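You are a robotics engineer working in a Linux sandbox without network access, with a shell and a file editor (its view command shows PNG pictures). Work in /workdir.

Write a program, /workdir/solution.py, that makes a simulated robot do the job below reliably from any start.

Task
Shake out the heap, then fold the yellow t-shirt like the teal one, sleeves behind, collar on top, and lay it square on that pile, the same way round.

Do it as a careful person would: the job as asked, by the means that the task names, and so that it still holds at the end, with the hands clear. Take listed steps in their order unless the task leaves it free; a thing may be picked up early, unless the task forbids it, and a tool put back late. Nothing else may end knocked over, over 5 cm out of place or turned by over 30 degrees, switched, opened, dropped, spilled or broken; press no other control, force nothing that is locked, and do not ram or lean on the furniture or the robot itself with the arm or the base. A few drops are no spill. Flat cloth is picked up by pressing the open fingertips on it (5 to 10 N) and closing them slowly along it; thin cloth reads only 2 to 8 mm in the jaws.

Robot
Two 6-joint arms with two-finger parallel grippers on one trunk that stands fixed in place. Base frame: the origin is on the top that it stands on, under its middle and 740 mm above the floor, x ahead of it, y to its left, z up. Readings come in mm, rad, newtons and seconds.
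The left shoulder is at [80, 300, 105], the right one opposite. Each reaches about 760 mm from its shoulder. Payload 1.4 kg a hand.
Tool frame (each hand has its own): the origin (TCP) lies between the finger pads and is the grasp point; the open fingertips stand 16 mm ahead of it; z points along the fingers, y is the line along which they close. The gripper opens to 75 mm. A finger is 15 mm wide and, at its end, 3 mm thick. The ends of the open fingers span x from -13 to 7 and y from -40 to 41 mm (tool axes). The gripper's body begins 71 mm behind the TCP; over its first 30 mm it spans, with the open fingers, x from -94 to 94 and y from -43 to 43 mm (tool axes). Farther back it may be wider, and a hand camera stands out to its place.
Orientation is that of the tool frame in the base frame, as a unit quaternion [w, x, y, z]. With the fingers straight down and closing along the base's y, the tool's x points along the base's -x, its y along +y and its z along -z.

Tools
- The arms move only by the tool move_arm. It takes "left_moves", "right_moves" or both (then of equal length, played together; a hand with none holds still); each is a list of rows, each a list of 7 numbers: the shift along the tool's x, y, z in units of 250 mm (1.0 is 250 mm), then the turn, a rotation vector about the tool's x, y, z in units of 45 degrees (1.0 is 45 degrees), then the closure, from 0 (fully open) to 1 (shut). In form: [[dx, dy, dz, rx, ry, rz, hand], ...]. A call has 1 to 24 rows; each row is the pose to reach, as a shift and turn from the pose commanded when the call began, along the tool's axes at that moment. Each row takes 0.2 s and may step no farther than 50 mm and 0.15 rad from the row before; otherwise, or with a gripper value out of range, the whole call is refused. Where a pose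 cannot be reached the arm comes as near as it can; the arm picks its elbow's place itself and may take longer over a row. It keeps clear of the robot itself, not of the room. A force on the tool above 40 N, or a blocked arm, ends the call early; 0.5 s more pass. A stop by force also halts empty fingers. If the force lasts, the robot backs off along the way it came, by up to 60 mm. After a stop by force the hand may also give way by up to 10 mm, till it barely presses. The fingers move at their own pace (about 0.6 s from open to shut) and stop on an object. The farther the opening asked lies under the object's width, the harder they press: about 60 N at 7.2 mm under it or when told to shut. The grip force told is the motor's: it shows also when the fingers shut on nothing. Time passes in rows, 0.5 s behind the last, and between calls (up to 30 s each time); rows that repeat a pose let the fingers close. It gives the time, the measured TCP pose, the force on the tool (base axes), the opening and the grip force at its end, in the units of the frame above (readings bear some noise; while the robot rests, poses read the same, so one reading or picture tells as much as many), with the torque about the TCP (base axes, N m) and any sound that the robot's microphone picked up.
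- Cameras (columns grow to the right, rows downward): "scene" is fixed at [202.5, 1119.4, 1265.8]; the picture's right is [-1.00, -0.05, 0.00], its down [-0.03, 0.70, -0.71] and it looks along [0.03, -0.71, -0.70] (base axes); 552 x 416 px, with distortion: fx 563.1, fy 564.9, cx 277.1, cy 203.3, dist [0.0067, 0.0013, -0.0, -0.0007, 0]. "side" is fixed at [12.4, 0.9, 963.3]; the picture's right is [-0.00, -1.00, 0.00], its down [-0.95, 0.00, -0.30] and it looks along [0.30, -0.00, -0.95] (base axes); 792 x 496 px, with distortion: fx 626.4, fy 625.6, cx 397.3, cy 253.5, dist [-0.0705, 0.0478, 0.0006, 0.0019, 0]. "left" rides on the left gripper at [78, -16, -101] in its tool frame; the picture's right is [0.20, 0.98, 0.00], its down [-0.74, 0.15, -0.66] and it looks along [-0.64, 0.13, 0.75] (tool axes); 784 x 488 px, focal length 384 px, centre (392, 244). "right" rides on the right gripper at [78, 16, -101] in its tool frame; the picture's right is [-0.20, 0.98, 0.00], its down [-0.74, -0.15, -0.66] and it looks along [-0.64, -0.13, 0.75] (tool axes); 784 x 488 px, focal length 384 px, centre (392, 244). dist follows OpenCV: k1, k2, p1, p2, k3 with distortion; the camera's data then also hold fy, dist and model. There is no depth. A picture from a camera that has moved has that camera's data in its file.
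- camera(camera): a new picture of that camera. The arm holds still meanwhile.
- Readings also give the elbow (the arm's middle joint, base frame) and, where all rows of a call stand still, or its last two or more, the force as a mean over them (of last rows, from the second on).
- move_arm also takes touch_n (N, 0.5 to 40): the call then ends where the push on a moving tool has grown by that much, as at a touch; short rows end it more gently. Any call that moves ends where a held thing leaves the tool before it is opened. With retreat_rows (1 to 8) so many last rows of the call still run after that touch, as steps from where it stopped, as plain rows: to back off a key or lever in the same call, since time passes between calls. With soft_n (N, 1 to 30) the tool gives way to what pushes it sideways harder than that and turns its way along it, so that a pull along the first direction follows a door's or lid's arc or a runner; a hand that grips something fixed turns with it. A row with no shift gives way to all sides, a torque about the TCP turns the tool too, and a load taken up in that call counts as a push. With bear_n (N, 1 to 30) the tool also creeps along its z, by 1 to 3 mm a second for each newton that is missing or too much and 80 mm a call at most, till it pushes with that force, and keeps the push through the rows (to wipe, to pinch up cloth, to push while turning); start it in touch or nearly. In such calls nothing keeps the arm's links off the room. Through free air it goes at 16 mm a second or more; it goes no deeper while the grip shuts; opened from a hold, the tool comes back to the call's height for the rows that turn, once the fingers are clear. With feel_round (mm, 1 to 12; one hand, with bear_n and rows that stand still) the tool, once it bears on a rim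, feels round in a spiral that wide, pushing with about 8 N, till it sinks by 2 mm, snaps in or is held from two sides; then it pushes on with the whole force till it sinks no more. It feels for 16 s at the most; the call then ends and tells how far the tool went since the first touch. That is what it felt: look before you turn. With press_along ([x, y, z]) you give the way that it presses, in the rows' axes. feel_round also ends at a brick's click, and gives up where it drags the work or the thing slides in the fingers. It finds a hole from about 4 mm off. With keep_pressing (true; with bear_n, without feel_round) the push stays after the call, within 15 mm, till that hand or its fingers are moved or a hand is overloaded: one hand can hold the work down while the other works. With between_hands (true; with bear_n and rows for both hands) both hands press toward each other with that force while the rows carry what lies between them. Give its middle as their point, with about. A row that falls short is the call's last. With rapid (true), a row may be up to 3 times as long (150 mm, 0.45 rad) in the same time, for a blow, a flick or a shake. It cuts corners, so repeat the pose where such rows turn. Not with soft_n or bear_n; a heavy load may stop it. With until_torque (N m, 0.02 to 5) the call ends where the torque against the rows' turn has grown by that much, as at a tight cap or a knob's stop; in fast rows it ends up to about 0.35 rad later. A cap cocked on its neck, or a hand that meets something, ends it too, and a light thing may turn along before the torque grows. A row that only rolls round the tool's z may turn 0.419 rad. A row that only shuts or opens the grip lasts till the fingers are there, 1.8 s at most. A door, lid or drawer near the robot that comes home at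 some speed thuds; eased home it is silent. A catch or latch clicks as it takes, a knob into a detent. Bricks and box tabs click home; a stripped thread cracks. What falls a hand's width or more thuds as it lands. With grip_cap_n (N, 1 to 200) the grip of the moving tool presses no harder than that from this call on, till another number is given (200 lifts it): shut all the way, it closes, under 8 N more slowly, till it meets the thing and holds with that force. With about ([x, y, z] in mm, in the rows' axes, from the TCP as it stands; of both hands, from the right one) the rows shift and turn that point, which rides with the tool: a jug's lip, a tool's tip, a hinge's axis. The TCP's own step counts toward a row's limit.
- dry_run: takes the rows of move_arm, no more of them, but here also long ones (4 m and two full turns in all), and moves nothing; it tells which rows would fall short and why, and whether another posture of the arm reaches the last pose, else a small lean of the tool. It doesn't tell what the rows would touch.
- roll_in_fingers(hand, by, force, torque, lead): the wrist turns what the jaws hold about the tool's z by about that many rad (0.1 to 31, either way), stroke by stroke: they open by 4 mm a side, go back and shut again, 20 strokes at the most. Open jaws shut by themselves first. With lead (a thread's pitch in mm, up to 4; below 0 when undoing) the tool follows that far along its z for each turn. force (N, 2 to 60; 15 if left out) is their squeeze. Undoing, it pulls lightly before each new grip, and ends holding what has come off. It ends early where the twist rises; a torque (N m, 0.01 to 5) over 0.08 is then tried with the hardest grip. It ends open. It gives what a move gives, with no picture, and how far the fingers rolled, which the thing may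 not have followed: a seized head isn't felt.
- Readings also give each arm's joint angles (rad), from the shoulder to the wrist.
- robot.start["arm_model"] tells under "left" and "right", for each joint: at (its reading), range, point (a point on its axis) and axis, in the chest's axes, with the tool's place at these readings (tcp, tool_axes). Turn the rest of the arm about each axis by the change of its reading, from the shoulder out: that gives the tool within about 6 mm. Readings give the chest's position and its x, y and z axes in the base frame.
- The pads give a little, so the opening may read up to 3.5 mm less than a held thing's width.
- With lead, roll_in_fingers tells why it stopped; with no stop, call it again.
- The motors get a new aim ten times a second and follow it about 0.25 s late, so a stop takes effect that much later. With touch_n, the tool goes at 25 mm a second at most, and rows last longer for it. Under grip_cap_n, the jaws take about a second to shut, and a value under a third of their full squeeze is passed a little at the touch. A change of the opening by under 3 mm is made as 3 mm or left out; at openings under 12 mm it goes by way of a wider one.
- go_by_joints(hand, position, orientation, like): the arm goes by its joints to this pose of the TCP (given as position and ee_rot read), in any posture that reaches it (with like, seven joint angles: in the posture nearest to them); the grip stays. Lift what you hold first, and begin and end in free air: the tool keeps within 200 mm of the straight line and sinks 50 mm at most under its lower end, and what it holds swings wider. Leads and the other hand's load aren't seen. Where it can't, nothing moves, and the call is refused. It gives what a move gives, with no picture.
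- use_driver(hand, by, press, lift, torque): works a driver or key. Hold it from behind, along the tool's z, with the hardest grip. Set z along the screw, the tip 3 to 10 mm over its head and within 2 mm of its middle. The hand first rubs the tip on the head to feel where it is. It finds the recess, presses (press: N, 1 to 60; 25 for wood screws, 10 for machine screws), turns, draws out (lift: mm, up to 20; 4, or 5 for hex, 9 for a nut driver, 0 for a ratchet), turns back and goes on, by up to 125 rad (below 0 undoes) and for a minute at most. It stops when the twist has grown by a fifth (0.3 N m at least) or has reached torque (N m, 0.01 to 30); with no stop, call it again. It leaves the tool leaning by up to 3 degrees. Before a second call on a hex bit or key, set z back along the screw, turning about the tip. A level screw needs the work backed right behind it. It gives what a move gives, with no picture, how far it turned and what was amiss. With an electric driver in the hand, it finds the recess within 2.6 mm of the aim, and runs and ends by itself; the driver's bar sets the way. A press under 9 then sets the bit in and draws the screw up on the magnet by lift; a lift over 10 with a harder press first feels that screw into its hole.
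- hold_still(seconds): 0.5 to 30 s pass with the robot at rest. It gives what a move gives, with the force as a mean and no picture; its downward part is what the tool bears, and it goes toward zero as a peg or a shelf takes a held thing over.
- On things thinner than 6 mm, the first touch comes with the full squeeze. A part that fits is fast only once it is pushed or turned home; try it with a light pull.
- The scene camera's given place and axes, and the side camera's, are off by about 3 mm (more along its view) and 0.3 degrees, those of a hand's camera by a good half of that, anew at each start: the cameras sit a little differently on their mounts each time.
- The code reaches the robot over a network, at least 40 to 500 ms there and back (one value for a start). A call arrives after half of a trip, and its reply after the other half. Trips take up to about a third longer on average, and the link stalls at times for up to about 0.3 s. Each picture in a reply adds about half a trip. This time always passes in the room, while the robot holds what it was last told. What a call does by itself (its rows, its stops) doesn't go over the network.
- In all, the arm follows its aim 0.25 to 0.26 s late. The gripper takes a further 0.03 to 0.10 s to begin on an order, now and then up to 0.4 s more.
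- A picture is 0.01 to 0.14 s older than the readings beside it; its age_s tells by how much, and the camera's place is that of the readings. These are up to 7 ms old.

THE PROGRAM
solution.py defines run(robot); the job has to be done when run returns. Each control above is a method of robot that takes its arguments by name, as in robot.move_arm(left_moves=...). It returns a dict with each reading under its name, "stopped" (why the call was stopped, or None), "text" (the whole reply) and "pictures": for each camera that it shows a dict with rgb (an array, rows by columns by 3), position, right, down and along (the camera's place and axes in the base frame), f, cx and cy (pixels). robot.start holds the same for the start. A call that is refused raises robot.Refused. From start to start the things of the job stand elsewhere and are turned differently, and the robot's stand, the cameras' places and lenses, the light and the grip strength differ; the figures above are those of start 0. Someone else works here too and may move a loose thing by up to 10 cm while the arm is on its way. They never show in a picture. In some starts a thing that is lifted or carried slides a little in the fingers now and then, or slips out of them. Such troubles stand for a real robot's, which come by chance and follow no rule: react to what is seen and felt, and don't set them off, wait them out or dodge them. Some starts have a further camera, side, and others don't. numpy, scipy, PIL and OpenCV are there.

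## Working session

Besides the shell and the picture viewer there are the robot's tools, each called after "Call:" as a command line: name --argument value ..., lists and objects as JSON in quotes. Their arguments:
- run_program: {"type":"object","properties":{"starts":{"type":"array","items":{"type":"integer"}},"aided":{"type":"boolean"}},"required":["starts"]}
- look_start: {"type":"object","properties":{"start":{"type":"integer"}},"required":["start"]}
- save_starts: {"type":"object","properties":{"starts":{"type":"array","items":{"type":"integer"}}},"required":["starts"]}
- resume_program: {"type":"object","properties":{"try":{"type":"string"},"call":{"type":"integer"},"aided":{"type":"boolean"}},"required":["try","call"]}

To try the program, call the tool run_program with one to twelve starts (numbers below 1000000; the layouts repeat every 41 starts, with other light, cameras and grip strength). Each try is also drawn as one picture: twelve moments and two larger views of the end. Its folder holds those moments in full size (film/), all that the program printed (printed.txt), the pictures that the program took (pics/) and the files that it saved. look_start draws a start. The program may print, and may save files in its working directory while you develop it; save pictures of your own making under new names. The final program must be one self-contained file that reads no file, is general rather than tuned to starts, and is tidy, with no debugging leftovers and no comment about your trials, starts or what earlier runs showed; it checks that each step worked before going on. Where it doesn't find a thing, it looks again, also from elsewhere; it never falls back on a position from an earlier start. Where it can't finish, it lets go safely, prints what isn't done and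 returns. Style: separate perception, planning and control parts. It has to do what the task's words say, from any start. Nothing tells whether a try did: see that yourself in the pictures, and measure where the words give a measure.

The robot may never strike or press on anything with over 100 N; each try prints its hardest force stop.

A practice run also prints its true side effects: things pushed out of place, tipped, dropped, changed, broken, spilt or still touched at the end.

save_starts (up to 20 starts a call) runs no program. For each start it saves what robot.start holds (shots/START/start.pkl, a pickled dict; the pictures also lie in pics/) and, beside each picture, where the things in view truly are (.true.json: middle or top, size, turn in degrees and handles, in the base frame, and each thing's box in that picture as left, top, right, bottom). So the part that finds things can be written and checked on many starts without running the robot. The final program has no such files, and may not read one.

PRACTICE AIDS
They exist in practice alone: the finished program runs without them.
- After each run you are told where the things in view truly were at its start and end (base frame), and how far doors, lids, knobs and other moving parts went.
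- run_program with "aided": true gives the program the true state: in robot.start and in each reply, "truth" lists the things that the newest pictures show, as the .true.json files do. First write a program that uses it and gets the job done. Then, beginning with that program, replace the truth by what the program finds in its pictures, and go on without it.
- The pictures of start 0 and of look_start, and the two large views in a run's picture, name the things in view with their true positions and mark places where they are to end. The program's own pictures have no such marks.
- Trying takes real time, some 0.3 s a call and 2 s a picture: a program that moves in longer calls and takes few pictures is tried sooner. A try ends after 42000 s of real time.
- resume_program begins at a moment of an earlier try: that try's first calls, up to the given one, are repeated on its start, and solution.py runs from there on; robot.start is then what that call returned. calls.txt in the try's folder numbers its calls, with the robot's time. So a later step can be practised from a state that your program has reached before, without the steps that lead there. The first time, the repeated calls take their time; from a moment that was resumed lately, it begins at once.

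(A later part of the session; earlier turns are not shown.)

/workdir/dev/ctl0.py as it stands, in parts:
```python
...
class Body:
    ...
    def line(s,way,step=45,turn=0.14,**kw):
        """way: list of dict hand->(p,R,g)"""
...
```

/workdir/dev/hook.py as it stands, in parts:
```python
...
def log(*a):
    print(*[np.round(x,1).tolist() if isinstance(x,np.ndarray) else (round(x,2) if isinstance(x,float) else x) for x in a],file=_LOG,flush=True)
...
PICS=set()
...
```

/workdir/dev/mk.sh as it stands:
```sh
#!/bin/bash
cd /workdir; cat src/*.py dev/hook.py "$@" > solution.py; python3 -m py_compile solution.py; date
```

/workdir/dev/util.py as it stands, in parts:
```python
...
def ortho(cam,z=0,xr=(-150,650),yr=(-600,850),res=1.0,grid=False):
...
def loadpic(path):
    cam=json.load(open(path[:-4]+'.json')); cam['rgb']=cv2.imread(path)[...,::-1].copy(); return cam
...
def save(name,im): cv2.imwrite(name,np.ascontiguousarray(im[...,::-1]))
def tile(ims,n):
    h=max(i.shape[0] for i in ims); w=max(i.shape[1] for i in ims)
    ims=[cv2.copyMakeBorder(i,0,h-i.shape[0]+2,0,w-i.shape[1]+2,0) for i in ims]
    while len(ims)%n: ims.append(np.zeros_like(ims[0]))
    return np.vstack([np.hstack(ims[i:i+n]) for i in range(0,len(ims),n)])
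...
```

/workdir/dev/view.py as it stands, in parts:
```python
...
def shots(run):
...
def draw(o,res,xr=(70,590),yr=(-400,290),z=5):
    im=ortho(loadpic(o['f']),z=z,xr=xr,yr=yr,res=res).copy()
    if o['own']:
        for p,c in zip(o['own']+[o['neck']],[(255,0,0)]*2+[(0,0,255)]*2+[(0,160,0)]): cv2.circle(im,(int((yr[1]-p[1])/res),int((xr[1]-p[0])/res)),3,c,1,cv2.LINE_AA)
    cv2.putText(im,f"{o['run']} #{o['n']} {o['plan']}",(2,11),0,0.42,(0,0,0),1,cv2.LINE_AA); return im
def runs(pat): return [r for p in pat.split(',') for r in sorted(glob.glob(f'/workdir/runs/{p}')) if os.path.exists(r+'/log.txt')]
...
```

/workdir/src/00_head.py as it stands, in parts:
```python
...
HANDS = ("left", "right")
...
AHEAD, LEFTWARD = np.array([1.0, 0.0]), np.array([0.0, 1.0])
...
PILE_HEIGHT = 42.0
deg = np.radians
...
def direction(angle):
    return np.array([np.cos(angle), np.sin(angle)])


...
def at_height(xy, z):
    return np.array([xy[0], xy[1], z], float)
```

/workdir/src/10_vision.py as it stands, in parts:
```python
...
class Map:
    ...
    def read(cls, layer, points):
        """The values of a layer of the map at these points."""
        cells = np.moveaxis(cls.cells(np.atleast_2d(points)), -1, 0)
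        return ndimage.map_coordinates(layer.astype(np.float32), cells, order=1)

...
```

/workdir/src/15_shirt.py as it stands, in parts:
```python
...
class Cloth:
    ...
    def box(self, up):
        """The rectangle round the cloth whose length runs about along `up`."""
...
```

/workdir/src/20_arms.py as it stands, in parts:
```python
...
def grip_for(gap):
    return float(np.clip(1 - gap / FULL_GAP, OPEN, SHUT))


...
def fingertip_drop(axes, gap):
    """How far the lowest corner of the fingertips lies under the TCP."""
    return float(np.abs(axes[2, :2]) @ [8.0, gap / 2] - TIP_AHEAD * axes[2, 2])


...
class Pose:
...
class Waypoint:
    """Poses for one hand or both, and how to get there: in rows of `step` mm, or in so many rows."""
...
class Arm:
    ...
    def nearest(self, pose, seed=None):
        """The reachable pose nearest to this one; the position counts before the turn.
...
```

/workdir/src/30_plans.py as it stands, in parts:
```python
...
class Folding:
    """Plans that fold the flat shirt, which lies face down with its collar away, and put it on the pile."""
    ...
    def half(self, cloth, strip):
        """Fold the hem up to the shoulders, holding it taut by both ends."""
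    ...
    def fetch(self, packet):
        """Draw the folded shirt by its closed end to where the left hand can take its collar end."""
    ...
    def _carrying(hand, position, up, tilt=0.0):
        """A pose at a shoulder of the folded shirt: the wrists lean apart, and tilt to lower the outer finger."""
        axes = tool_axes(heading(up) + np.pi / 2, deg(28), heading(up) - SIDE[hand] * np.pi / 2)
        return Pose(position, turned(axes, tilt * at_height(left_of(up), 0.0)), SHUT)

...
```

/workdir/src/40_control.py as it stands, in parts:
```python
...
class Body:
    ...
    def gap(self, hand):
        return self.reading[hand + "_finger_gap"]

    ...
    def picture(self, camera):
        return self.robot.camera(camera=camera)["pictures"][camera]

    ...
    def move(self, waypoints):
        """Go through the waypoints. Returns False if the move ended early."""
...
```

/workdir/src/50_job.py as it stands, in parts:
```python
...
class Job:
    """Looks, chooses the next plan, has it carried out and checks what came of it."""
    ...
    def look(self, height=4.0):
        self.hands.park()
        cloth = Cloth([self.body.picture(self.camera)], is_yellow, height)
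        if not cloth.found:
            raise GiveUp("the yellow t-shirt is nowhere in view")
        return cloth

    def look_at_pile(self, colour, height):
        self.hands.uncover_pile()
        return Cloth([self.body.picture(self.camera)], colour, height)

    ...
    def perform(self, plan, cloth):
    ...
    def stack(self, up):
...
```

View /workdir/tmp/b.png

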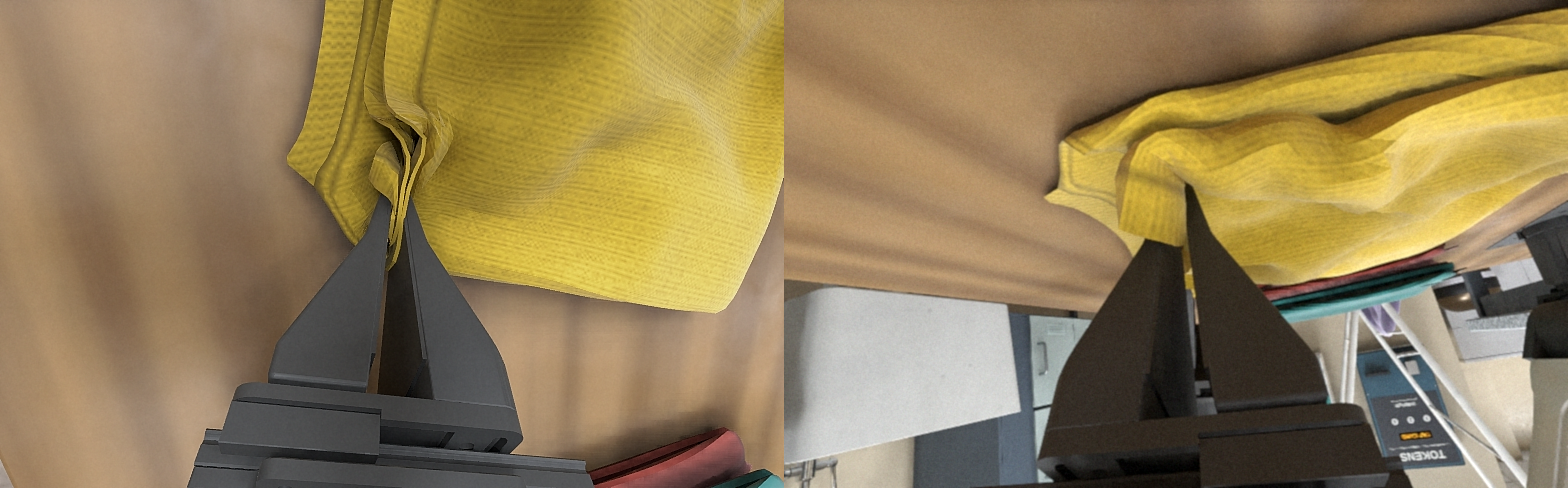

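View /workdir/tmp/a.png

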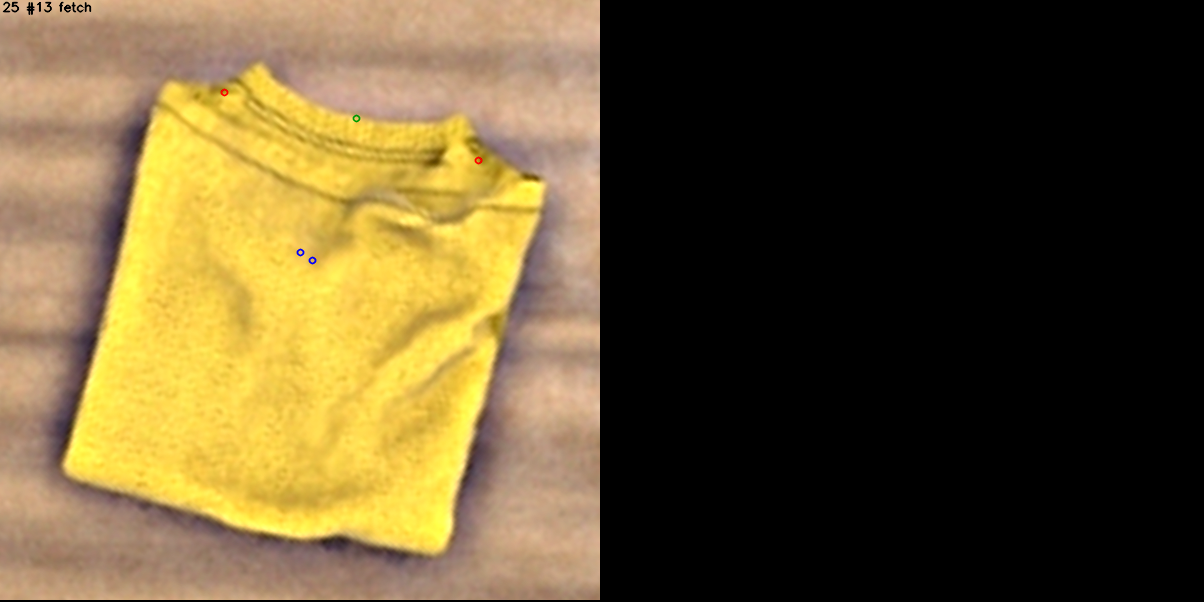

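```bash
cd /workdir; sed -n 60,68p runs/032_start25/calls.txt | cut -c1-120; cat dev/fake.py | head -60
cat > dev/e19.py <<'P'
PICS.update(['lift'])
Folding.HEM_SHORT=84.0
Folding.CARRY_BITE,Folding.CARRY_TAB,Folding.CARRY_TILT=72.0,60.0,11.0
def _do(job):
    cloth=job.look()
    job.perform(job.folding.half(cloth,cloth.box(AHEAD)),cloth)
    cloth=job.look(12.); 
    job.perform(job.folding.fetch(cloth.box(AHEAD)),cloth)
    log('RES',job.stack(direction(job.folding.FETCH_HEADING))); log('LOOK')
Job.do=_do
_lap=Job.look_at_pile
def _l(self,*a):
    c=_lap(self,*a); log('LOOK'); return c
Job.look_at_pile=_l
P
dev/mk.sh dev/e19.py; python3 dev/fake.py 25 032 22 | tail -30 | cut -c1-200
```

```text
60 143.3 s move_arm
61 146.0 s move_arm
62 149.3 s move_arm
63 152.9 s move_arm
64 152.9 s camera
65 157.1 s move_arm
66 159.6 s move_arm
67 159.7 s camera
68 163.0 s move_arm
"""a kinematic stand-in for the robot, to catch plain errors before a run"""
import sys,os,pickle,json,glob,copy,numpy as np
from scipy.spatial.transform import Rotation as Rot
class Fake:
    class Refused(Exception): pass
    def __init__(s,n,run=None,k=None):
        s.start=pickle.load(open(f'/workdir/shots/{n}/start.pkl','rb'))
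        s.start['truth']=json.load(open(f'/workdir/shots/{n}/pics/000_side.true.json'))['things']
        s.st=copy.deepcopy(s.start); s.pics=dict(s.start['pictures'])
        if run:
            sys.path.insert(0,'/workdir/dev'); from show import looks,loadpic
            f,T=[x for x in looks(glob.glob(f'/workdir/runs/{run}_start{n}*')[0]) if x[1]['n']==int(k)][0]; s.pics['side']=loadpic(f)
            for t in s.start['truth']+s.st['truth']:
                if 'yellow' in t['name']: t.update(own_corners=T['own'],neck=T['neck'])
    def out(s): return dict(s.st,text='',stopped=None)
    def camera(s,camera): return dict(s.out(),pictures={camera:s.pics[camera]})
    def dry_run(s,**kw): return dict(text='all rows are reached',stopped=None)
    def hold_still(s,seconds): s.st['time']+=seconds; return s.out()
    def go_by_joints(s,hand,position,orientation,like=None):
        s.st[hand+'_position']=list(position); s.st[hand+'_ee_rot']=list(orientation); s.st['time']+=2; return s.out()
    def move_arm(s,rapid=False,**kw):
        for h in ('left','right'):
            if h+'_moves' not in kw: continue
            m=np.array(kw[h+'_moves']); assert len(m)<=24
            q=s.st[h+'_ee_rot']; R=Rot.from_quat([*q[1:],q[0]]); k=3 if rapid else 1
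            mm=np.r_[np.zeros((1,7)),m]
            assert np.linalg.norm(np.diff(mm[:,:3],axis=0),axis=1).max()*250<=50*k
            rr=Rot.from_rotvec(mm[:,3:6]*np.pi/4); assert (rr[:-1].inv()*rr[1:]).magnitude().max()<=0.15*k
            if np.linalg.norm(np.diff(mm[:,3:6],axis=0),axis=1).max()*np.pi/4>0.15*k: print('rotvec step',np.linalg.norm(np.diff(mm[:,3:6],axis=0),axis=1).max()*np.pi/4)
            s.st[h+'_position']=(np.array(s.st[h+'_position'])+R.apply(m[-1,:3]*250)).tolist()
            q=(R*rr[-1]).as_quat(); s.st[h+'_ee_rot']=[q[3],*q[:3]]; s.st[h+'_finger_gap']=round(max(75*(1-m[-1,6]),4),1); s.st[h+'_finger_force']=50.*(m[-1,6]>.95)
        s.st['time']=round(s.st['time']+0.7+0.2*len(m),1)
        return s.out()
if __name__=='__main__':
    n=int(sys.argv[1]); d=f'/workdir/tmp/fake_start{n}'; os.makedirs(d,exist_ok=True); os.chdir(d)
    if os.path.exists('log.txt'): os.remove('log.txt')
    sys.path.insert(0,'/workdir'); import solution
    if os.environ.get('NOPRINT'): solution.Cloth.shows_print=lambda s: False
    if os.environ.get('STEPS'): solution.Job.SPREADING_STEPS=int(os.environ['STEPS'])
    if os.environ.get('EXEC'): exec(os.environ['EXEC'],solution.__dict__)
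    solution.run(Fake(n,*sys.argv[2:])); print(open('log.txt').read() if os.path.exists('log.txt') else '')
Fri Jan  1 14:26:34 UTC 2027
#18 t=37.2 real 0 move_arm n=13 | l [169, 29, 30] gap 4/50 F [-1, 0, 0]  
pinch True [4]
#19 t=39.3 real 0 move_arm n=7 | l [202, 40, 26] gap 4/50 F [-1, 0, 0]  
follow True [4]
#20 t=41.4 real 0 move_arm n=7 | l [172, 45, 101] gap 33.0/0 F [-1, 0, 0]  
#21 t=44.9 real 0 move_arm n=14 | l [320, 389, 187] gap 33.0/0 F [-1, 0, 0] | r [190, -540, 230] gap 37.5/0 F [1, 0, 0]  
#22 t=47.0 real 0 move_arm n=7 | l [190, 540, 230] gap 33.0/0 F [-1, 0, 0] | r [190, -540, 230] gap 37.5/0 F [1, 0, 0]  
#23 t=47.0 cam side open=0.2 top=111.0 own=[[150, -49, 44], [144, 70, 17], [490, 10, 21], [485, 3, 20]] neck=[548, -9, -17]
LOOK
box mid [344.0, 14.0] up -5 L 412 W 193 over 5
#24 t=51.3 real 0 move_arm n=18 | l [323, -20, 204] gap 33.0/0 F [-1, 0, 0] | r [190, -540, 230] gap 37.5/0 F [1, 0, 0]  
#25 t=52.6 real 0 move_arm n=3 | l [215, -110, 200] gap 33.0/0 F [-1, 0, 0] | r [190, -540, 230] gap 37.5/0 F [1, 0, 0]  
#26 t=52.6 cam side open=0.2 top=111.0 own=[[150, -49, 44], [144, 70, 17], [490, 10, 21], [485, 3, 20]] neck=[548, -9, -17]
LOOK
fit FOLDED 0.71 [585.0, 336.8] -177
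pile mid [269.0, 323.0] up -177 L 229 W 189 over 0
#27 t=56.9 real 0 move_arm n=18 | l [277, 502, 226] gap 33.0/0 F [-1, 0, 0] | r [190, -540, 230] gap 37.5/0 F [1, 0, 0]  
#28 t=58.2 real 0 move_arm n=3 | l [190, 540, 230] gap 33.0/0 F [-1, 0, 0] | r [190, -540, 230] gap 37.5/0 F [1, 0, 0]  
#29 t=61.7 real 0 move_arm n=14 | l [524, 310, 156] gap 61.7/0 F [-1, 0, 0] | r [507, -310, 156] gap 62.9/0 F [1, 0, 0]  
#30 t=63.8 real 0 move_arm n=7 | l [529, 74, 80] gap 72.0/0 F [-1, 0, 0] | r [518, -79, 80] gap 72.0/0 F [1, 0, 0]  
PLAN lift True {'left': ([529.0, 74.0], 88, 30), 'right': ([518.0, -79.0], 82, 30)}
#31 t=63.8 cam side open=0.2 top=111.0 own=[[150, -49, 44], [144, 70, 17], [490, 10, 21], [485, 3, 20]] neck=[548, -9, -17]
#32 t=67.1 real 0 move_arm n=13 | l [493, 77, 25] gap 4/50 F [-1, 0, 0] | r [482, -76, 25] gap 4/50 F [1, 0, 0]  
pinch True [4, 4]
#33 t=67.1 cam left open=0.2 top=111.0 own=[[150, -49, 44], [144, 70, 17], [490, 10, 21], [485, 3, 20]] neck=[548, -9, -17]
#34 t=67.1 cam right open=0.2 top=111.0 own=[[150, -49, 44], [144, 70, 17], [490, 10, 21], [485, 3, 20]] neck=[548, -9, -17]
#35 t=72.2 real 0 move_arm n=22 | l [216, 105, 444] gap 4/50 F [-1, 0, 0] | r [201, -53, 444] gap 4/50 F [1, 0, 0]  
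follow True [4, 4]
#36 t=72.2 cam scene open=0.2 top=111.0 own=[[150, -49, 44], [144, 70, 17], [490, 10, 21], [485, 3, 20]] neck=[548, -9, -17]
```

Call:
resume_program --try "032_start25" --call 64 --aided true

```text
start 25: the program ran to its end; ended at 235 s after 43 calls; force stops 0; side effects: none; picture: runs/036_start25/film.png
truly, at the start (base frame, mm): yellow t-shirt middle [333.0, -221.0, 32.0], its own corners (two of the hem, then the upper outer ends) [[254.0, -225.0, 1.0], [326.0, -216.0, 1.0], [382.0, -319.0, 1.0], [278.0, -144.0, 1.0]], the middle of its top edge [417.0, -243.0, 5.0], 20% lying open; folded teal t-shirt middle [260.0, 313.0, 31.0], turned 97.0 degrees; folded red t-shirt middle [260.0, 306.0, 10.0], turned 94.0 degrees
truly, at the end (base frame, mm): yellow t-shirt middle [267.0, 314.0, 57.0], its own corners (two of the hem, then the upper outer ends) [[176.0, 266.0, 61.0], [176.0, 368.0, 66.0], [224.0, 325.0, 70.0], [224.0, 319.0, 63.0]], the middle of its top edge [202.0, 325.0, 69.0], 26% lying open
The yellow t-shirt lies folded on the pile.
```

```bash
cd /workdir; grep -hE "PLAN|pinch|follow|box|pile|reach|force|REFUSED|RES|Error|cam " runs/036_start25/log.txt | cut -c1-200; python3 tmp/sc.py "036*" 4 380
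```

```text
#4 t=None cam side open=0.55 top=45.0 own=[[150, -49, 44], [144, 70, 17], [490, 10, 21], [485, 3, 20]] neck=[548, -9, -17]
box mid [345.0, 13.0] up -5 L 415 W 195 over 5
PLAN half True {'left': ([154.0, 115.0], -107, 28), 'right': ([144.0, -65.0], 97, 28)}
#7 t=None cam side open=0.55 top=45.0 own=[[150, -49, 44], [144, 70, 17], [490, 10, 21], [485, 3, 20]] neck=[548, -9, -17]
pinch True [4.0, 2.2]
follow True [4.0, 2.2]
#14 t=None cam side open=0.29 top=62.0 own=[[514, -69, 25], [534, 48, 30], [495, 8, 19], [490, 4, 17]] neck=[548, -12, -21]
box mid [452.0, 6.0] up -10 L 208 W 195 over 5
PLAN fetch True {'left': ([356.0, 23.0], -100, 12)}
#17 t=None cam side open=0.29 top=62.0 own=[[514, -69, 25], [534, 48, 30], [495, 8, 19], [490, 4, 17]] neck=[548, -12, -21]
pinch True [3.2]
follow True [3.2]
#23 t=None cam side open=0.3 top=56.0 own=[[352, -58, 23], [376, 56, 21], [338, 18, 20], [333, 14, 18]] neck=[405, -8, 2]
box mid [302.0, 16.0] up -13 L 234 W 191 over 3
#26 t=None cam side open=0.3 top=56.0 own=[[352, -58, 23], [376, 56, 21], [338, 18, 20], [333, 14, 18]] neck=[405, -8, 2]
pile mid [269.0, 320.0] up -179 L 229 W 189 over 0
PLAN lift True {'left': ([394.0, 72.0], 80, 30), 'right': ([362.0, -75.0], 74, 30)}
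#31 t=None cam side open=0.3 top=56.0 own=[[352, -58, 23], [376, 56, 21], [338, 18, 20], [333, 14, 18]] neck=[405, -8, 2]
pinch True [6.1, 7.2]
#33 t=None cam left open=0.25 top=61.0 own=[[331, -48, 31], [352, 53, 28], [330, 19, 20], [325, 16, 19]] neck=[365, 3, 19]
#34 t=None cam right open=0.25 top=61.0 own=[[331, -48, 31], [352, 53, 28], [330, 19, 20], [325, 16, 19]] neck=[365, 3, 19]
follow True [5.0, 6.8]
#36 t=None cam scene open=0.1 top=266.0 own=[[230, -24, 260], [259, 78, 248], [237, 45, 213], [237, 40, 210]] neck=[264, 26, 244]
follow True [5.0, 6.8]
#39 t=None cam scene open=0.23 top=102.0 own=[[220, 268, 97], [217, 370, 83], [232, 329, 67], [230, 321, 62]] neck=[239, 325, 80]
#43 t=None cam side open=0.26 top=94.0 own=[[176, 266, 61], [176, 368, 66], [224, 325, 70], [224, 319, 63]] neck=[202, 325, 69]
box mid [269.0, 314.0] up 180 L 196 W 198 over 4
RES True
```

View /workdir/tmp/a.png

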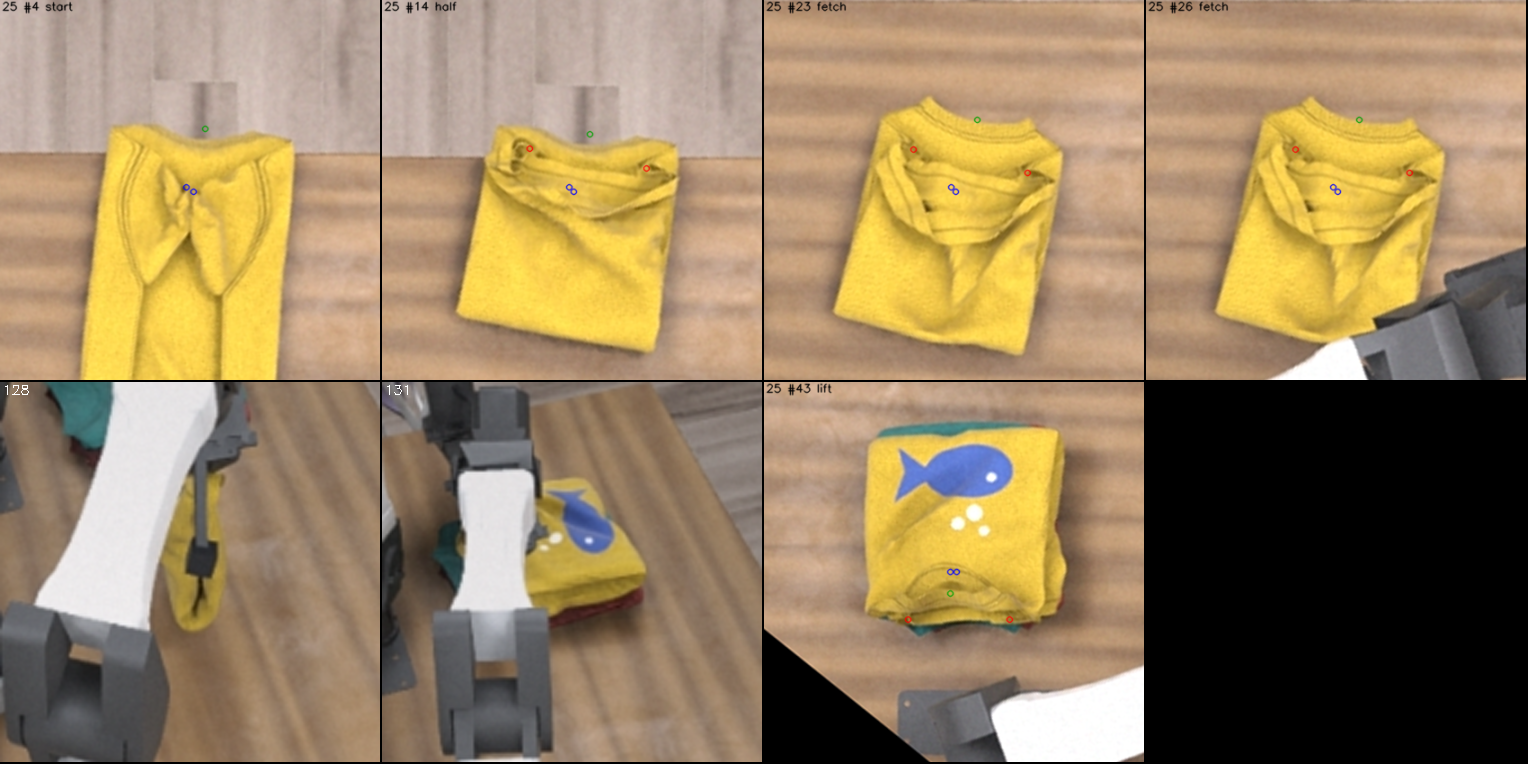

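```bash
cd /workdir; tail -12 runs/036_start25/log.txt | cut -c1-220; ls runs/036_start25/film runs/036_start25/pics | tr '\n' ' '; python3 - <<'P'
import sys; sys.path.insert(0,'/workdir/dev')
from view import *
r='/workdir/runs/036_start25'
o=[o for o in shots(r) if o['kind']=='LOOK'][-1]
a=draw(o,0.5,xr=(120,420),yr=(170,470),z=65)
fs=sorted(glob.glob(r+'/pics/*_left.png')+glob.glob(r+'/pics/*_right.png'))
b=[cv2.resize(cv2.imread(f)[...,::-1],(482,300)) for f in fs]
f=cv2.imread(r+'/film.png')[...,::-1]; print(f.shape)
save('/workdir/tmp/a.png',np.hstack([a,np.vstack(b)]))
P
```

```text
#37 t=223.9 real 83 move_arm n=24 | l [287, 397, 156] gap 5.0/56 F [1, 0, 1] | r [291, 241, 158] gap 6.8/50 F [1, 0, -1] 
#38 t=225.8 real 36 move_arm n=6 | l [225, 396, 86] gap 5.0/56 F [1, 0, 3] | r [230, 243, 92] gap 6.8/49 F [1, 1, 1] 
follow True [5.0, 6.8]
#39 t=None cam scene open=0.23 top=102.0 own=[[220, 268, 97], [217, 370, 83], [232, 329, 67], [230, 321, 62]] neck=[239, 325, 80]
#40 t=228.4 real 33 move_arm n=9 | l [184, 397, 151] gap 33.8/0 F [1, 0, -1] | r [191, 241, 145] gap 35.6/0 F [2, 5, 2] 
#41 t=232.9 real 7 move_arm n=19 | l [343, 104, 187] gap 33.8/0 F [-2, 2, -2] | r [413, -407, 205] gap 35.6/0 F [4, -1, 1] 
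#42 t=235.4 real 2 move_arm n=9 | l [214, -106, 199] gap 33.8/0 F [-1, 3, -2] | r [192, -542, 230] gap 35.6/0 F [1, 0, -1] 
#43 t=None cam side open=0.26 top=94.0 own=[[176, 266, 61], [176, 368, 66], [224, 325, 70], [224, 319, 63]] neck=[202, 325, 69]
LOOK
box mid [269.0, 314.0] up 180 L 196 W 198 over 4
RES True
LOOK
runs/036_start25/film: 00_103s.png 01_112s.png 02_130s.png 03_139s.png 04_149s.png 05_159s.png 06_177s.png 07_188s.png 08_200s.png 09_212s.png 10_226s.png 11_235s.png  runs/036_start25/pics: 086_side.json 086_side.png 090_side.json 090_side.png 094_side.json 094_side.png 103_side.json 103_side.png 106_side.json 106_side.png 113_side.json 113_side.png 117_side.json 117_side.png 123_side.json 123_side.png 125_left.json 125_left.png 126_right.json 126_right.png 128_scene.json 128_scene.png 131_scene.json 131_scene.png 135_side.json 135_side.png (1000, 1280, 3)
```

View /workdir/tmp/a.png

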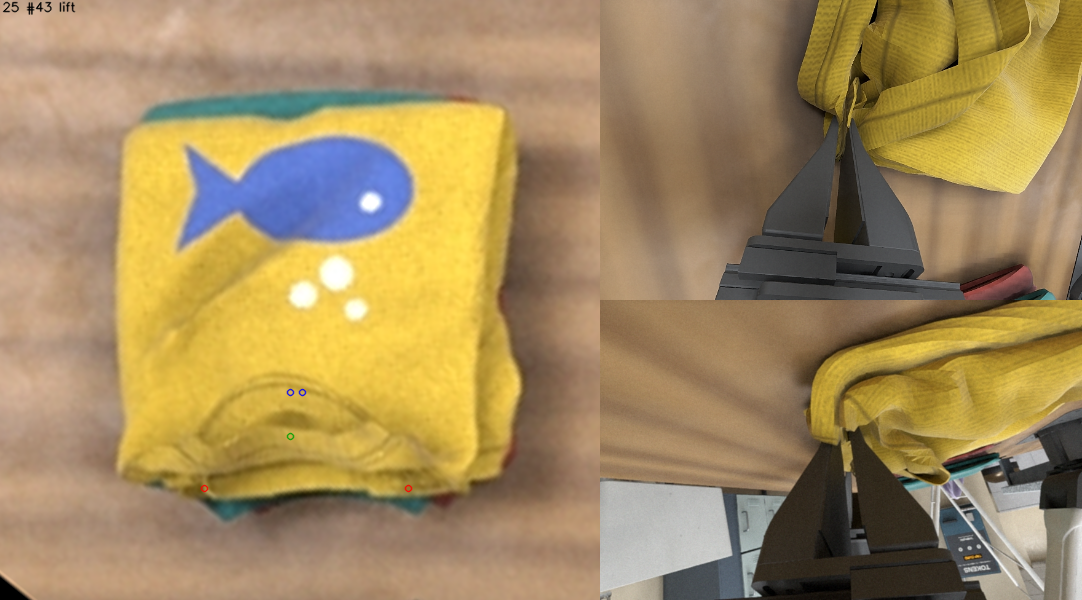

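View /workdir/runs/036_start25/film.png

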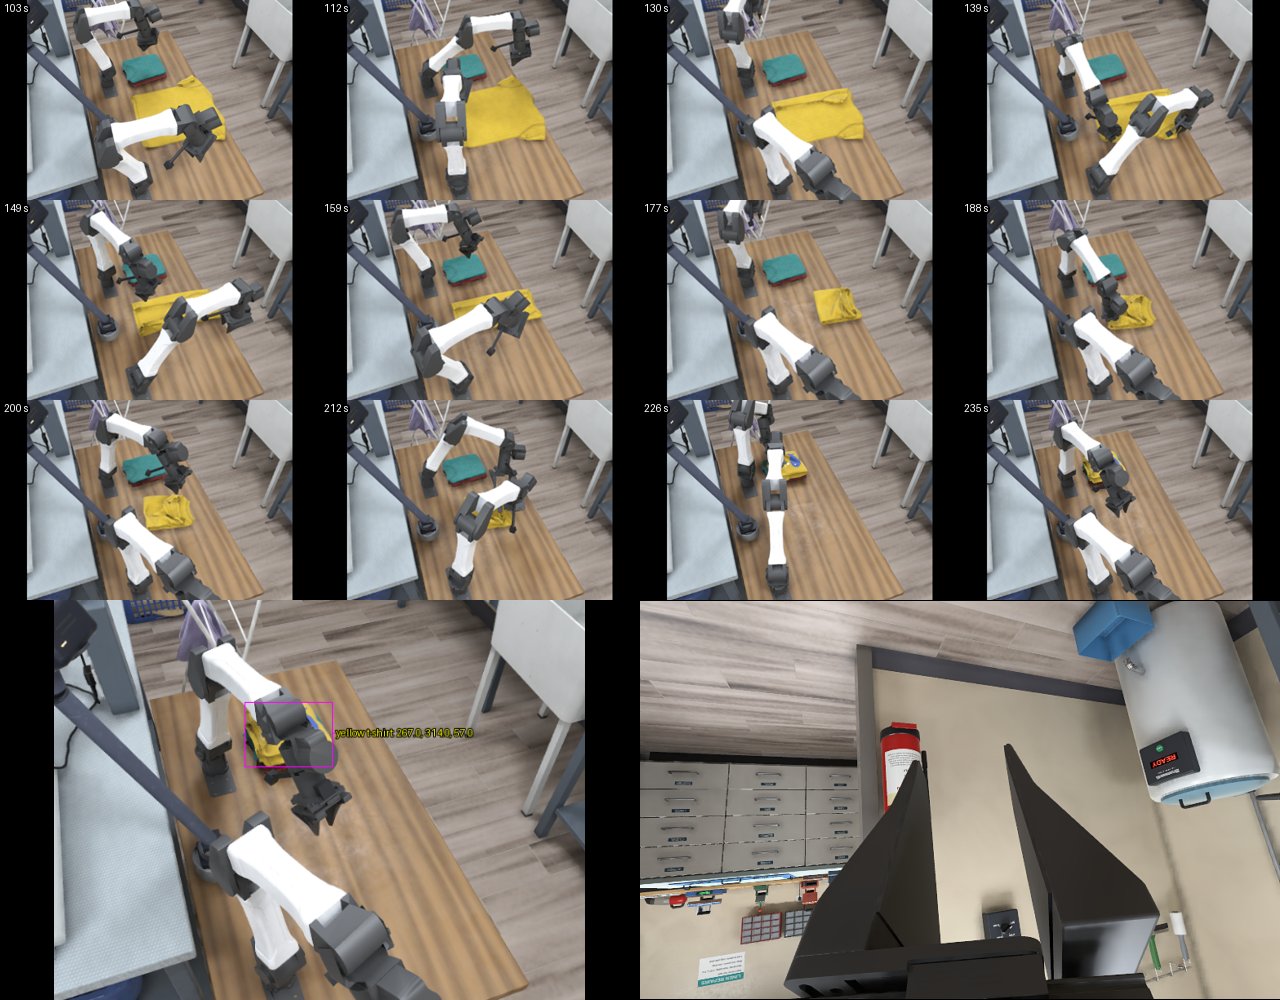

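```bash
cd /workdir; sed -n 100,104p runs/036_start25/calls.txt; cat > dev/e20.py <<'P'
V=dict(h0=20.,h1=12.,sweep=82.,gap=44.,tilt=10.)
def _do(job):
    b=job.body; up=np.array([1.,0.]); gaps={h:b.gap(h) for h in HANDS}
    base={'left':np.array([222.,397.]),'right':np.array([225.,241.])}
    def at(d,h,gap,rows,tilt=V['tilt']):
        poses={}
        for hand in HANDS:
            pose=Folding._carrying(hand,at_height(base[hand]-(d+gap/2-3)*up,PILE_HEIGHT+h+18),up,deg(tilt))
            axes=b.arms[hand].nearest(pose)[1].axes
            poses[hand]=Pose(at_height(pose.position,PILE_HEIGHT+h+fingertip_drop(axes,gap)),axes,grip_for(gap))
        return Waypoint(poses,rows=rows)
    b.move([at(0,V['h0'],18,2,4),at(4,V['h0'],V['gap'],2)]); b.picture('left')
    b.move([at(V['sweep']/2,(V['h0']+V['h1'])/2,V['gap'],3)]); b.picture('left')
    b.move([at(V['sweep'],V['h1'],V['gap']-14,3)]); b.picture('left')
    b.move([at(V['sweep'],90,V['gap']-14,3)]); b.picture('left')
    job.look_at_pile(is_yellow,PILE_HEIGHT+12).box(-up); log('LOOK')
Job.do=_do
P
dev/mk.sh dev/e20.py; python3 dev/fake.py 25 036 43 | tail -12 | cut -c1-160
```

```text
100 218.4 s camera
101 223.9 s move_arm
102 225.8 s move_arm
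103 225.8 s camera
104 228.4 s move_arm
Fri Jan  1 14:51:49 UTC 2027
#3 t=4.8 real 0 move_arm n=3 | l [162, 397, 79] gap 44.0/0 F [-1, 0, 0] | r [165, 241, 79] gap 44.0/0 F [1, 0, 0]  
#4 t=4.8 cam left open=0.2 top=111.0 own=[[176, 266, 61], [176, 368, 66], [224, 325, 70], [224, 319, 63]] neck=[202, 325, 69]
#5 t=6.1 real 0 move_arm n=3 | l [128, 397, 74] gap 30.0/0 F [-1, 0, 0] | r [131, 241, 74] gap 30.0/0 F [1, 0, 0]  
#6 t=6.1 cam left open=0.2 top=111.0 own=[[176, 266, 61], [176, 368, 66], [224, 325, 70], [224, 319, 63]] neck=[202, 325, 69]
#7 t=7.8 real 0 move_arm n=5 | l [128, 397, 149] gap 30.0/0 F [-1, 0, 0] | r [131, 241, 152] gap 30.0/0 F [1, 0, 0]  
#8 t=7.8 cam left open=0.2 top=111.0 own=[[176, 266, 61], [176, 368, 66], [224, 325, 70], [224, 319, 63]] neck=[202, 325, 69]
#9 t=12.5 real 0 move_arm n=20 | l [351, 127, 184] gap 30.0/0 F [-1, 0, 0] | r [402, -404, 206] gap 30.0/0 F [1, 0, 0]  
#10 t=15.0 real 0 move_arm n=9 | l [215, -110, 200] gap 30.0/0 F [-1, 0, 0] | r [190, -540, 230] gap 30.0/0 F [1, 0, 0]  
#11 t=15.0 cam side open=0.2 top=111.0 own=[[176, 266, 61], [176, 368, 66], [224, 325, 70], [224, 319, 63]] neck=[202, 325, 69]
box mid [269.0, 314.0] up -180 L 196 W 198 over 4
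LOOK
```

```bash
cd /workdir; python3 - <<'P'
s=open('dev/e20.py').read()
s=s.replace("    def at(d,h","    for hand in HANDS: b.pose[hand]=b.arms[hand].nearest(Folding._carrying(hand,at_height(base[hand],80.),up))[1]\n    def at(d,h")
open('dev/e20.py','w').write(s)
P
dev/mk.sh dev/e20.py; python3 dev/fake.py 25 036 43 | tail -2 | cut -c1-160
```

```text
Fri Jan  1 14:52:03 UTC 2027
LOOK
```

Call:
resume_program --try "036_start25" --call 103 --aided true

```text
start 25: the program ran to its end; ended at 239 s after 11 calls; force stops 0; side effects: none; picture: runs/037_start25/film.png
truly, at the start (base frame, mm): yellow t-shirt middle [333.0, -221.0, 32.0], its own corners (two of the hem, then the upper outer ends) [[254.0, -225.0, 1.0], [326.0, -216.0, 1.0], [382.0, -319.0, 1.0], [278.0, -144.0, 1.0]], the middle of its top edge [417.0, -243.0, 5.0], 20% lying open; folded teal t-shirt middle [260.0, 313.0, 31.0], turned 97.0 degrees; folded red t-shirt middle [260.0, 306.0, 10.0], turned 94.0 degrees
truly, at the end (base frame, mm): yellow t-shirt middle [272.0, 315.0, 57.0], its own corners (two of the hem, then the upper outer ends) [[183.0, 266.0, 64.0], [178.0, 365.0, 56.0], [231.0, 325.0, 71.0], [231.0, 319.0, 64.0]], the middle of its top edge [173.0, 320.0, 45.0], 27% lying open
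The yellow t-shirt lies folded on the pile.
```

```bash
cd /workdir; cut -c1-200 runs/037_start25/log.txt; cat > tmp/end.py <<'P'
import sys; sys.path.insert(0,'/workdir/dev')
from view import *
r=runs(sys.argv[1])[0]
o=[o for o in shots(r) if o['kind']=='LOOK' ][-1] if any(o['kind']=='LOOK' for o in shots(r)) else shots(r)[-1]
x,y=np.mean([p[:2] for p in o['own'][2:]],0)
a=draw(o,0.6,xr=(x-110,x+220),yr=(y-165,y+165),z=62)
fs=sorted(glob.glob(r+'/pics/*_left.png')+glob.glob(r+'/pics/*_right.png'))[-4:]
b=[cv2.resize(cv2.imread(f)[...,::-1],(440,275)) for f in fs]
if b:
    b=tile(b,2); a=np.hstack([a[:550],np.pad(b,((0,max(0,550-len(b))),(0,0),(0,0)))[:len(a[:550])]])
save('/workdir/tmp/a.png',a)
P
python3 tmp/end.py "037*"
```

```text
#1 t=227.3 real 18 move_arm n=4 | l [199, 396, 84] gap 43.9/0 F [-1, 0, -1] | r [202, 242, 85] gap 44.3/0 F [0, -4, -1] 
#2 t=None cam left open=0.26 top=97.0 own=[[185, 267, 69], [187, 366, 67], [232, 326, 70], [231, 319, 63]] neck=[213, 327, 77]
#3 t=228.5 real 15 move_arm n=3 | l [164, 396, 80] gap 43.9/0 F [2, 1, 0] | r [166, 240, 84] gap 44.3/0 F [-1, -3, -2] 
#4 t=None cam left open=0.27 top=94.0 own=[[184, 267, 64], [177, 365, 55], [230, 325, 70], [230, 319, 63]] neck=[171, 322, 55]
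#5 t=229.8 real 13 move_arm n=3 | l [129, 396, 75] gap 30.2/0 F [1, 2, 0] | r [141, 237, 68] gap 30.2/0 F [2, 5, 0] 
#6 t=None cam left open=0.27 top=82.0 own=[[183, 266, 64], [178, 365, 56], [231, 325, 71], [231, 319, 64]] neck=[173, 320, 45]
#7 t=231.5 real 2 move_arm n=5 | l [127, 398, 146] gap 30.2/0 F [2, 0, 0] | r [132, 234, 138] gap 30.2/1 F [0, -1, -1] 
#8 t=None cam left open=0.27 top=82.0 own=[[183, 266, 64], [178, 365, 56], [231, 325, 71], [231, 319, 64]] neck=[173, 320, 45]
#9 t=236.3 real 4 move_arm n=20 | l [351, 133, 184] gap 30.2/0 F [-2, 2, -2] | r [418, -399, 204] gap 30.2/0 F [3, 0, 1] 
#10 t=238.7 real 2 move_arm n=9 | l [223, -104, 201] gap 30.2/0 F [-1, 4, -3] | r [207, -542, 232] gap 30.2/0 F [1, -1, 3] 
#11 t=None cam side open=0.27 top=82.0 own=[[183, 266, 64], [178, 365, 56], [231, 325, 71], [231, 319, 64]] neck=[173, 320, 45]
box mid [268.0, 315.0] up -180 L 214 W 197 over 5
LOOK
```

View /workdir/tmp/a.png

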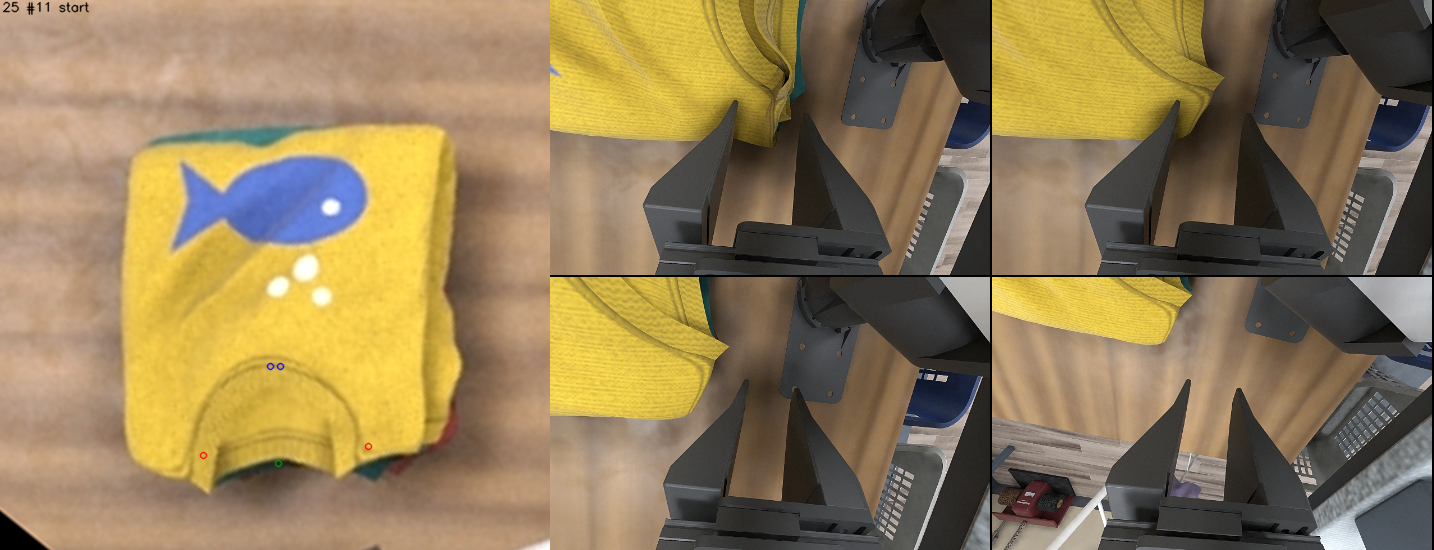

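```bash
cd /workdir; python3 - <<'P'
import sys; sys.path.insert(0,'/workdir/dev')
from view import *
o=shots('/workdir/runs/037_start25')[-1]
im=ortho(loadpic(o['f']),z=3,xr=(-20,220),yr=(170,470),res=0.5).copy()
for x in range(0,220,50): cv2.line(im,(0,int((220-x)/0.5)),(600,int((220-x)/0.5)),(255,255,255),1); cv2.putText(im,str(x),(2,int((220-x)/0.5)-2),0,0.45,(255,255,255),1)
for y in range(200,470,50): cv2.line(im,(int((470-y)/0.5),0),(int((470-y)/0.5),480),(255,255,255),1); cv2.putText(im,str(y),(int((470-y)/0.5)+2,12),0,0.45,(255,255,255),1)
save('/workdir/tmp/a.png',im)
P
cat dev/drylib.py; cat dev/v1.py
```

```text
import re
def fake_cloth(poly):
    c=Cloth.__new__(Cloth); m=np.zeros(Map.SHAPE,np.uint8); cv2.fillPoly(m,[np.round(Map.cells(poly))[:,::-1].astype(np.int32)],1)
    c.mask=m>0; c.seen=np.ones(Map.SHAPE,bool); c.points=Map.points(np.argwhere(c.mask)); return c
def dry(b,way):
    rows=[]; now=dict(b.pose)
    hs=[h for h in HANDS if any(h in w.poses for w in way)]
    for w in way:
        now={h:b.arms[h].nearest(w.poses.get(h,now[h]))[1] for h in hs}; rows.append(now)
    t=b.robot._r.dry_run(**b._moves(rows[:24]))['text']
    m=re.search(r'(left|right) hand would fall short: row ([\d, ]+) \(row \d+: (.*?); short by ([\d.]+)',t)
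    bad=[h[0]+str(i+1) for i,w in enumerate(way) for h,p in w.poses.items() if b.arms[h].nearest(p)[2][0]>2 or b.arms[h].nearest(p)[2][1]>0.06]
    return (f"{m[1][0]}{m[2].replace(' ','')}{'A' if 'other' in m[3] else 'B' if 'body' in m[3] else 'R'}{float(m[4]):.0f}" if m else 'ok')+('*'+bad[0] if bad else '')
def whole(H,plan):
    p=H._pinch_way(plan,list(plan.grasps),0)
    above=Waypoint({h:g.pose.moved([0,0,plan.hover]) for h,g in plan.grasps.items()})
    last=plan.path[-1].poses
    rel=[Waypoint({h:last[h].moved(at_height(np.asarray(plan.away[h]),z)) for h in last}) for z in (4,75)]
    return [above,p[2],p[5],p[-1]]+plan.path[1::2]+rel+plan.retreat
def exact(b,way):
    b.move(way)
    for h in HANDS: b.jump(h,b.pose[h])
def rot(a): return np.array([direction(D(a)),left_of(direction(D(a)))]).T
Job.ATTEMPTS=1; Job.SPREADING_STEPS=9
_S=[1,8,24,26,13,15,23,36,2,17,35,25]
_i=_S.index(START) if START in _S else 0
Folding.SLACK=[{"near":14.,"far":28.},{"near":26.,"far":42.}][_i%2]
Folding.CARRY_INSET,Folding.CARRY_TILT=[(37.,0.),(26.,8.),(26.,16.)][_i%3]
log('VARIANT',Folding.SLACK,Folding.CARRY_INSET,Folding.CARRY_TILT)
_follow=Hands.follow
def _f(self,plan,path):
    ok=_follow(self,plan,path)
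    if plan.name=='lift' and path is plan.path:
        self.body.picture('scene')
        T=self.body.robot.truth
        if T and T['neck'][2]<100:
            log('COLLAR DROPPED'); self.body.move(plan.path[::-1][1:]); return False
    return ok
Hands.follow=_f
```

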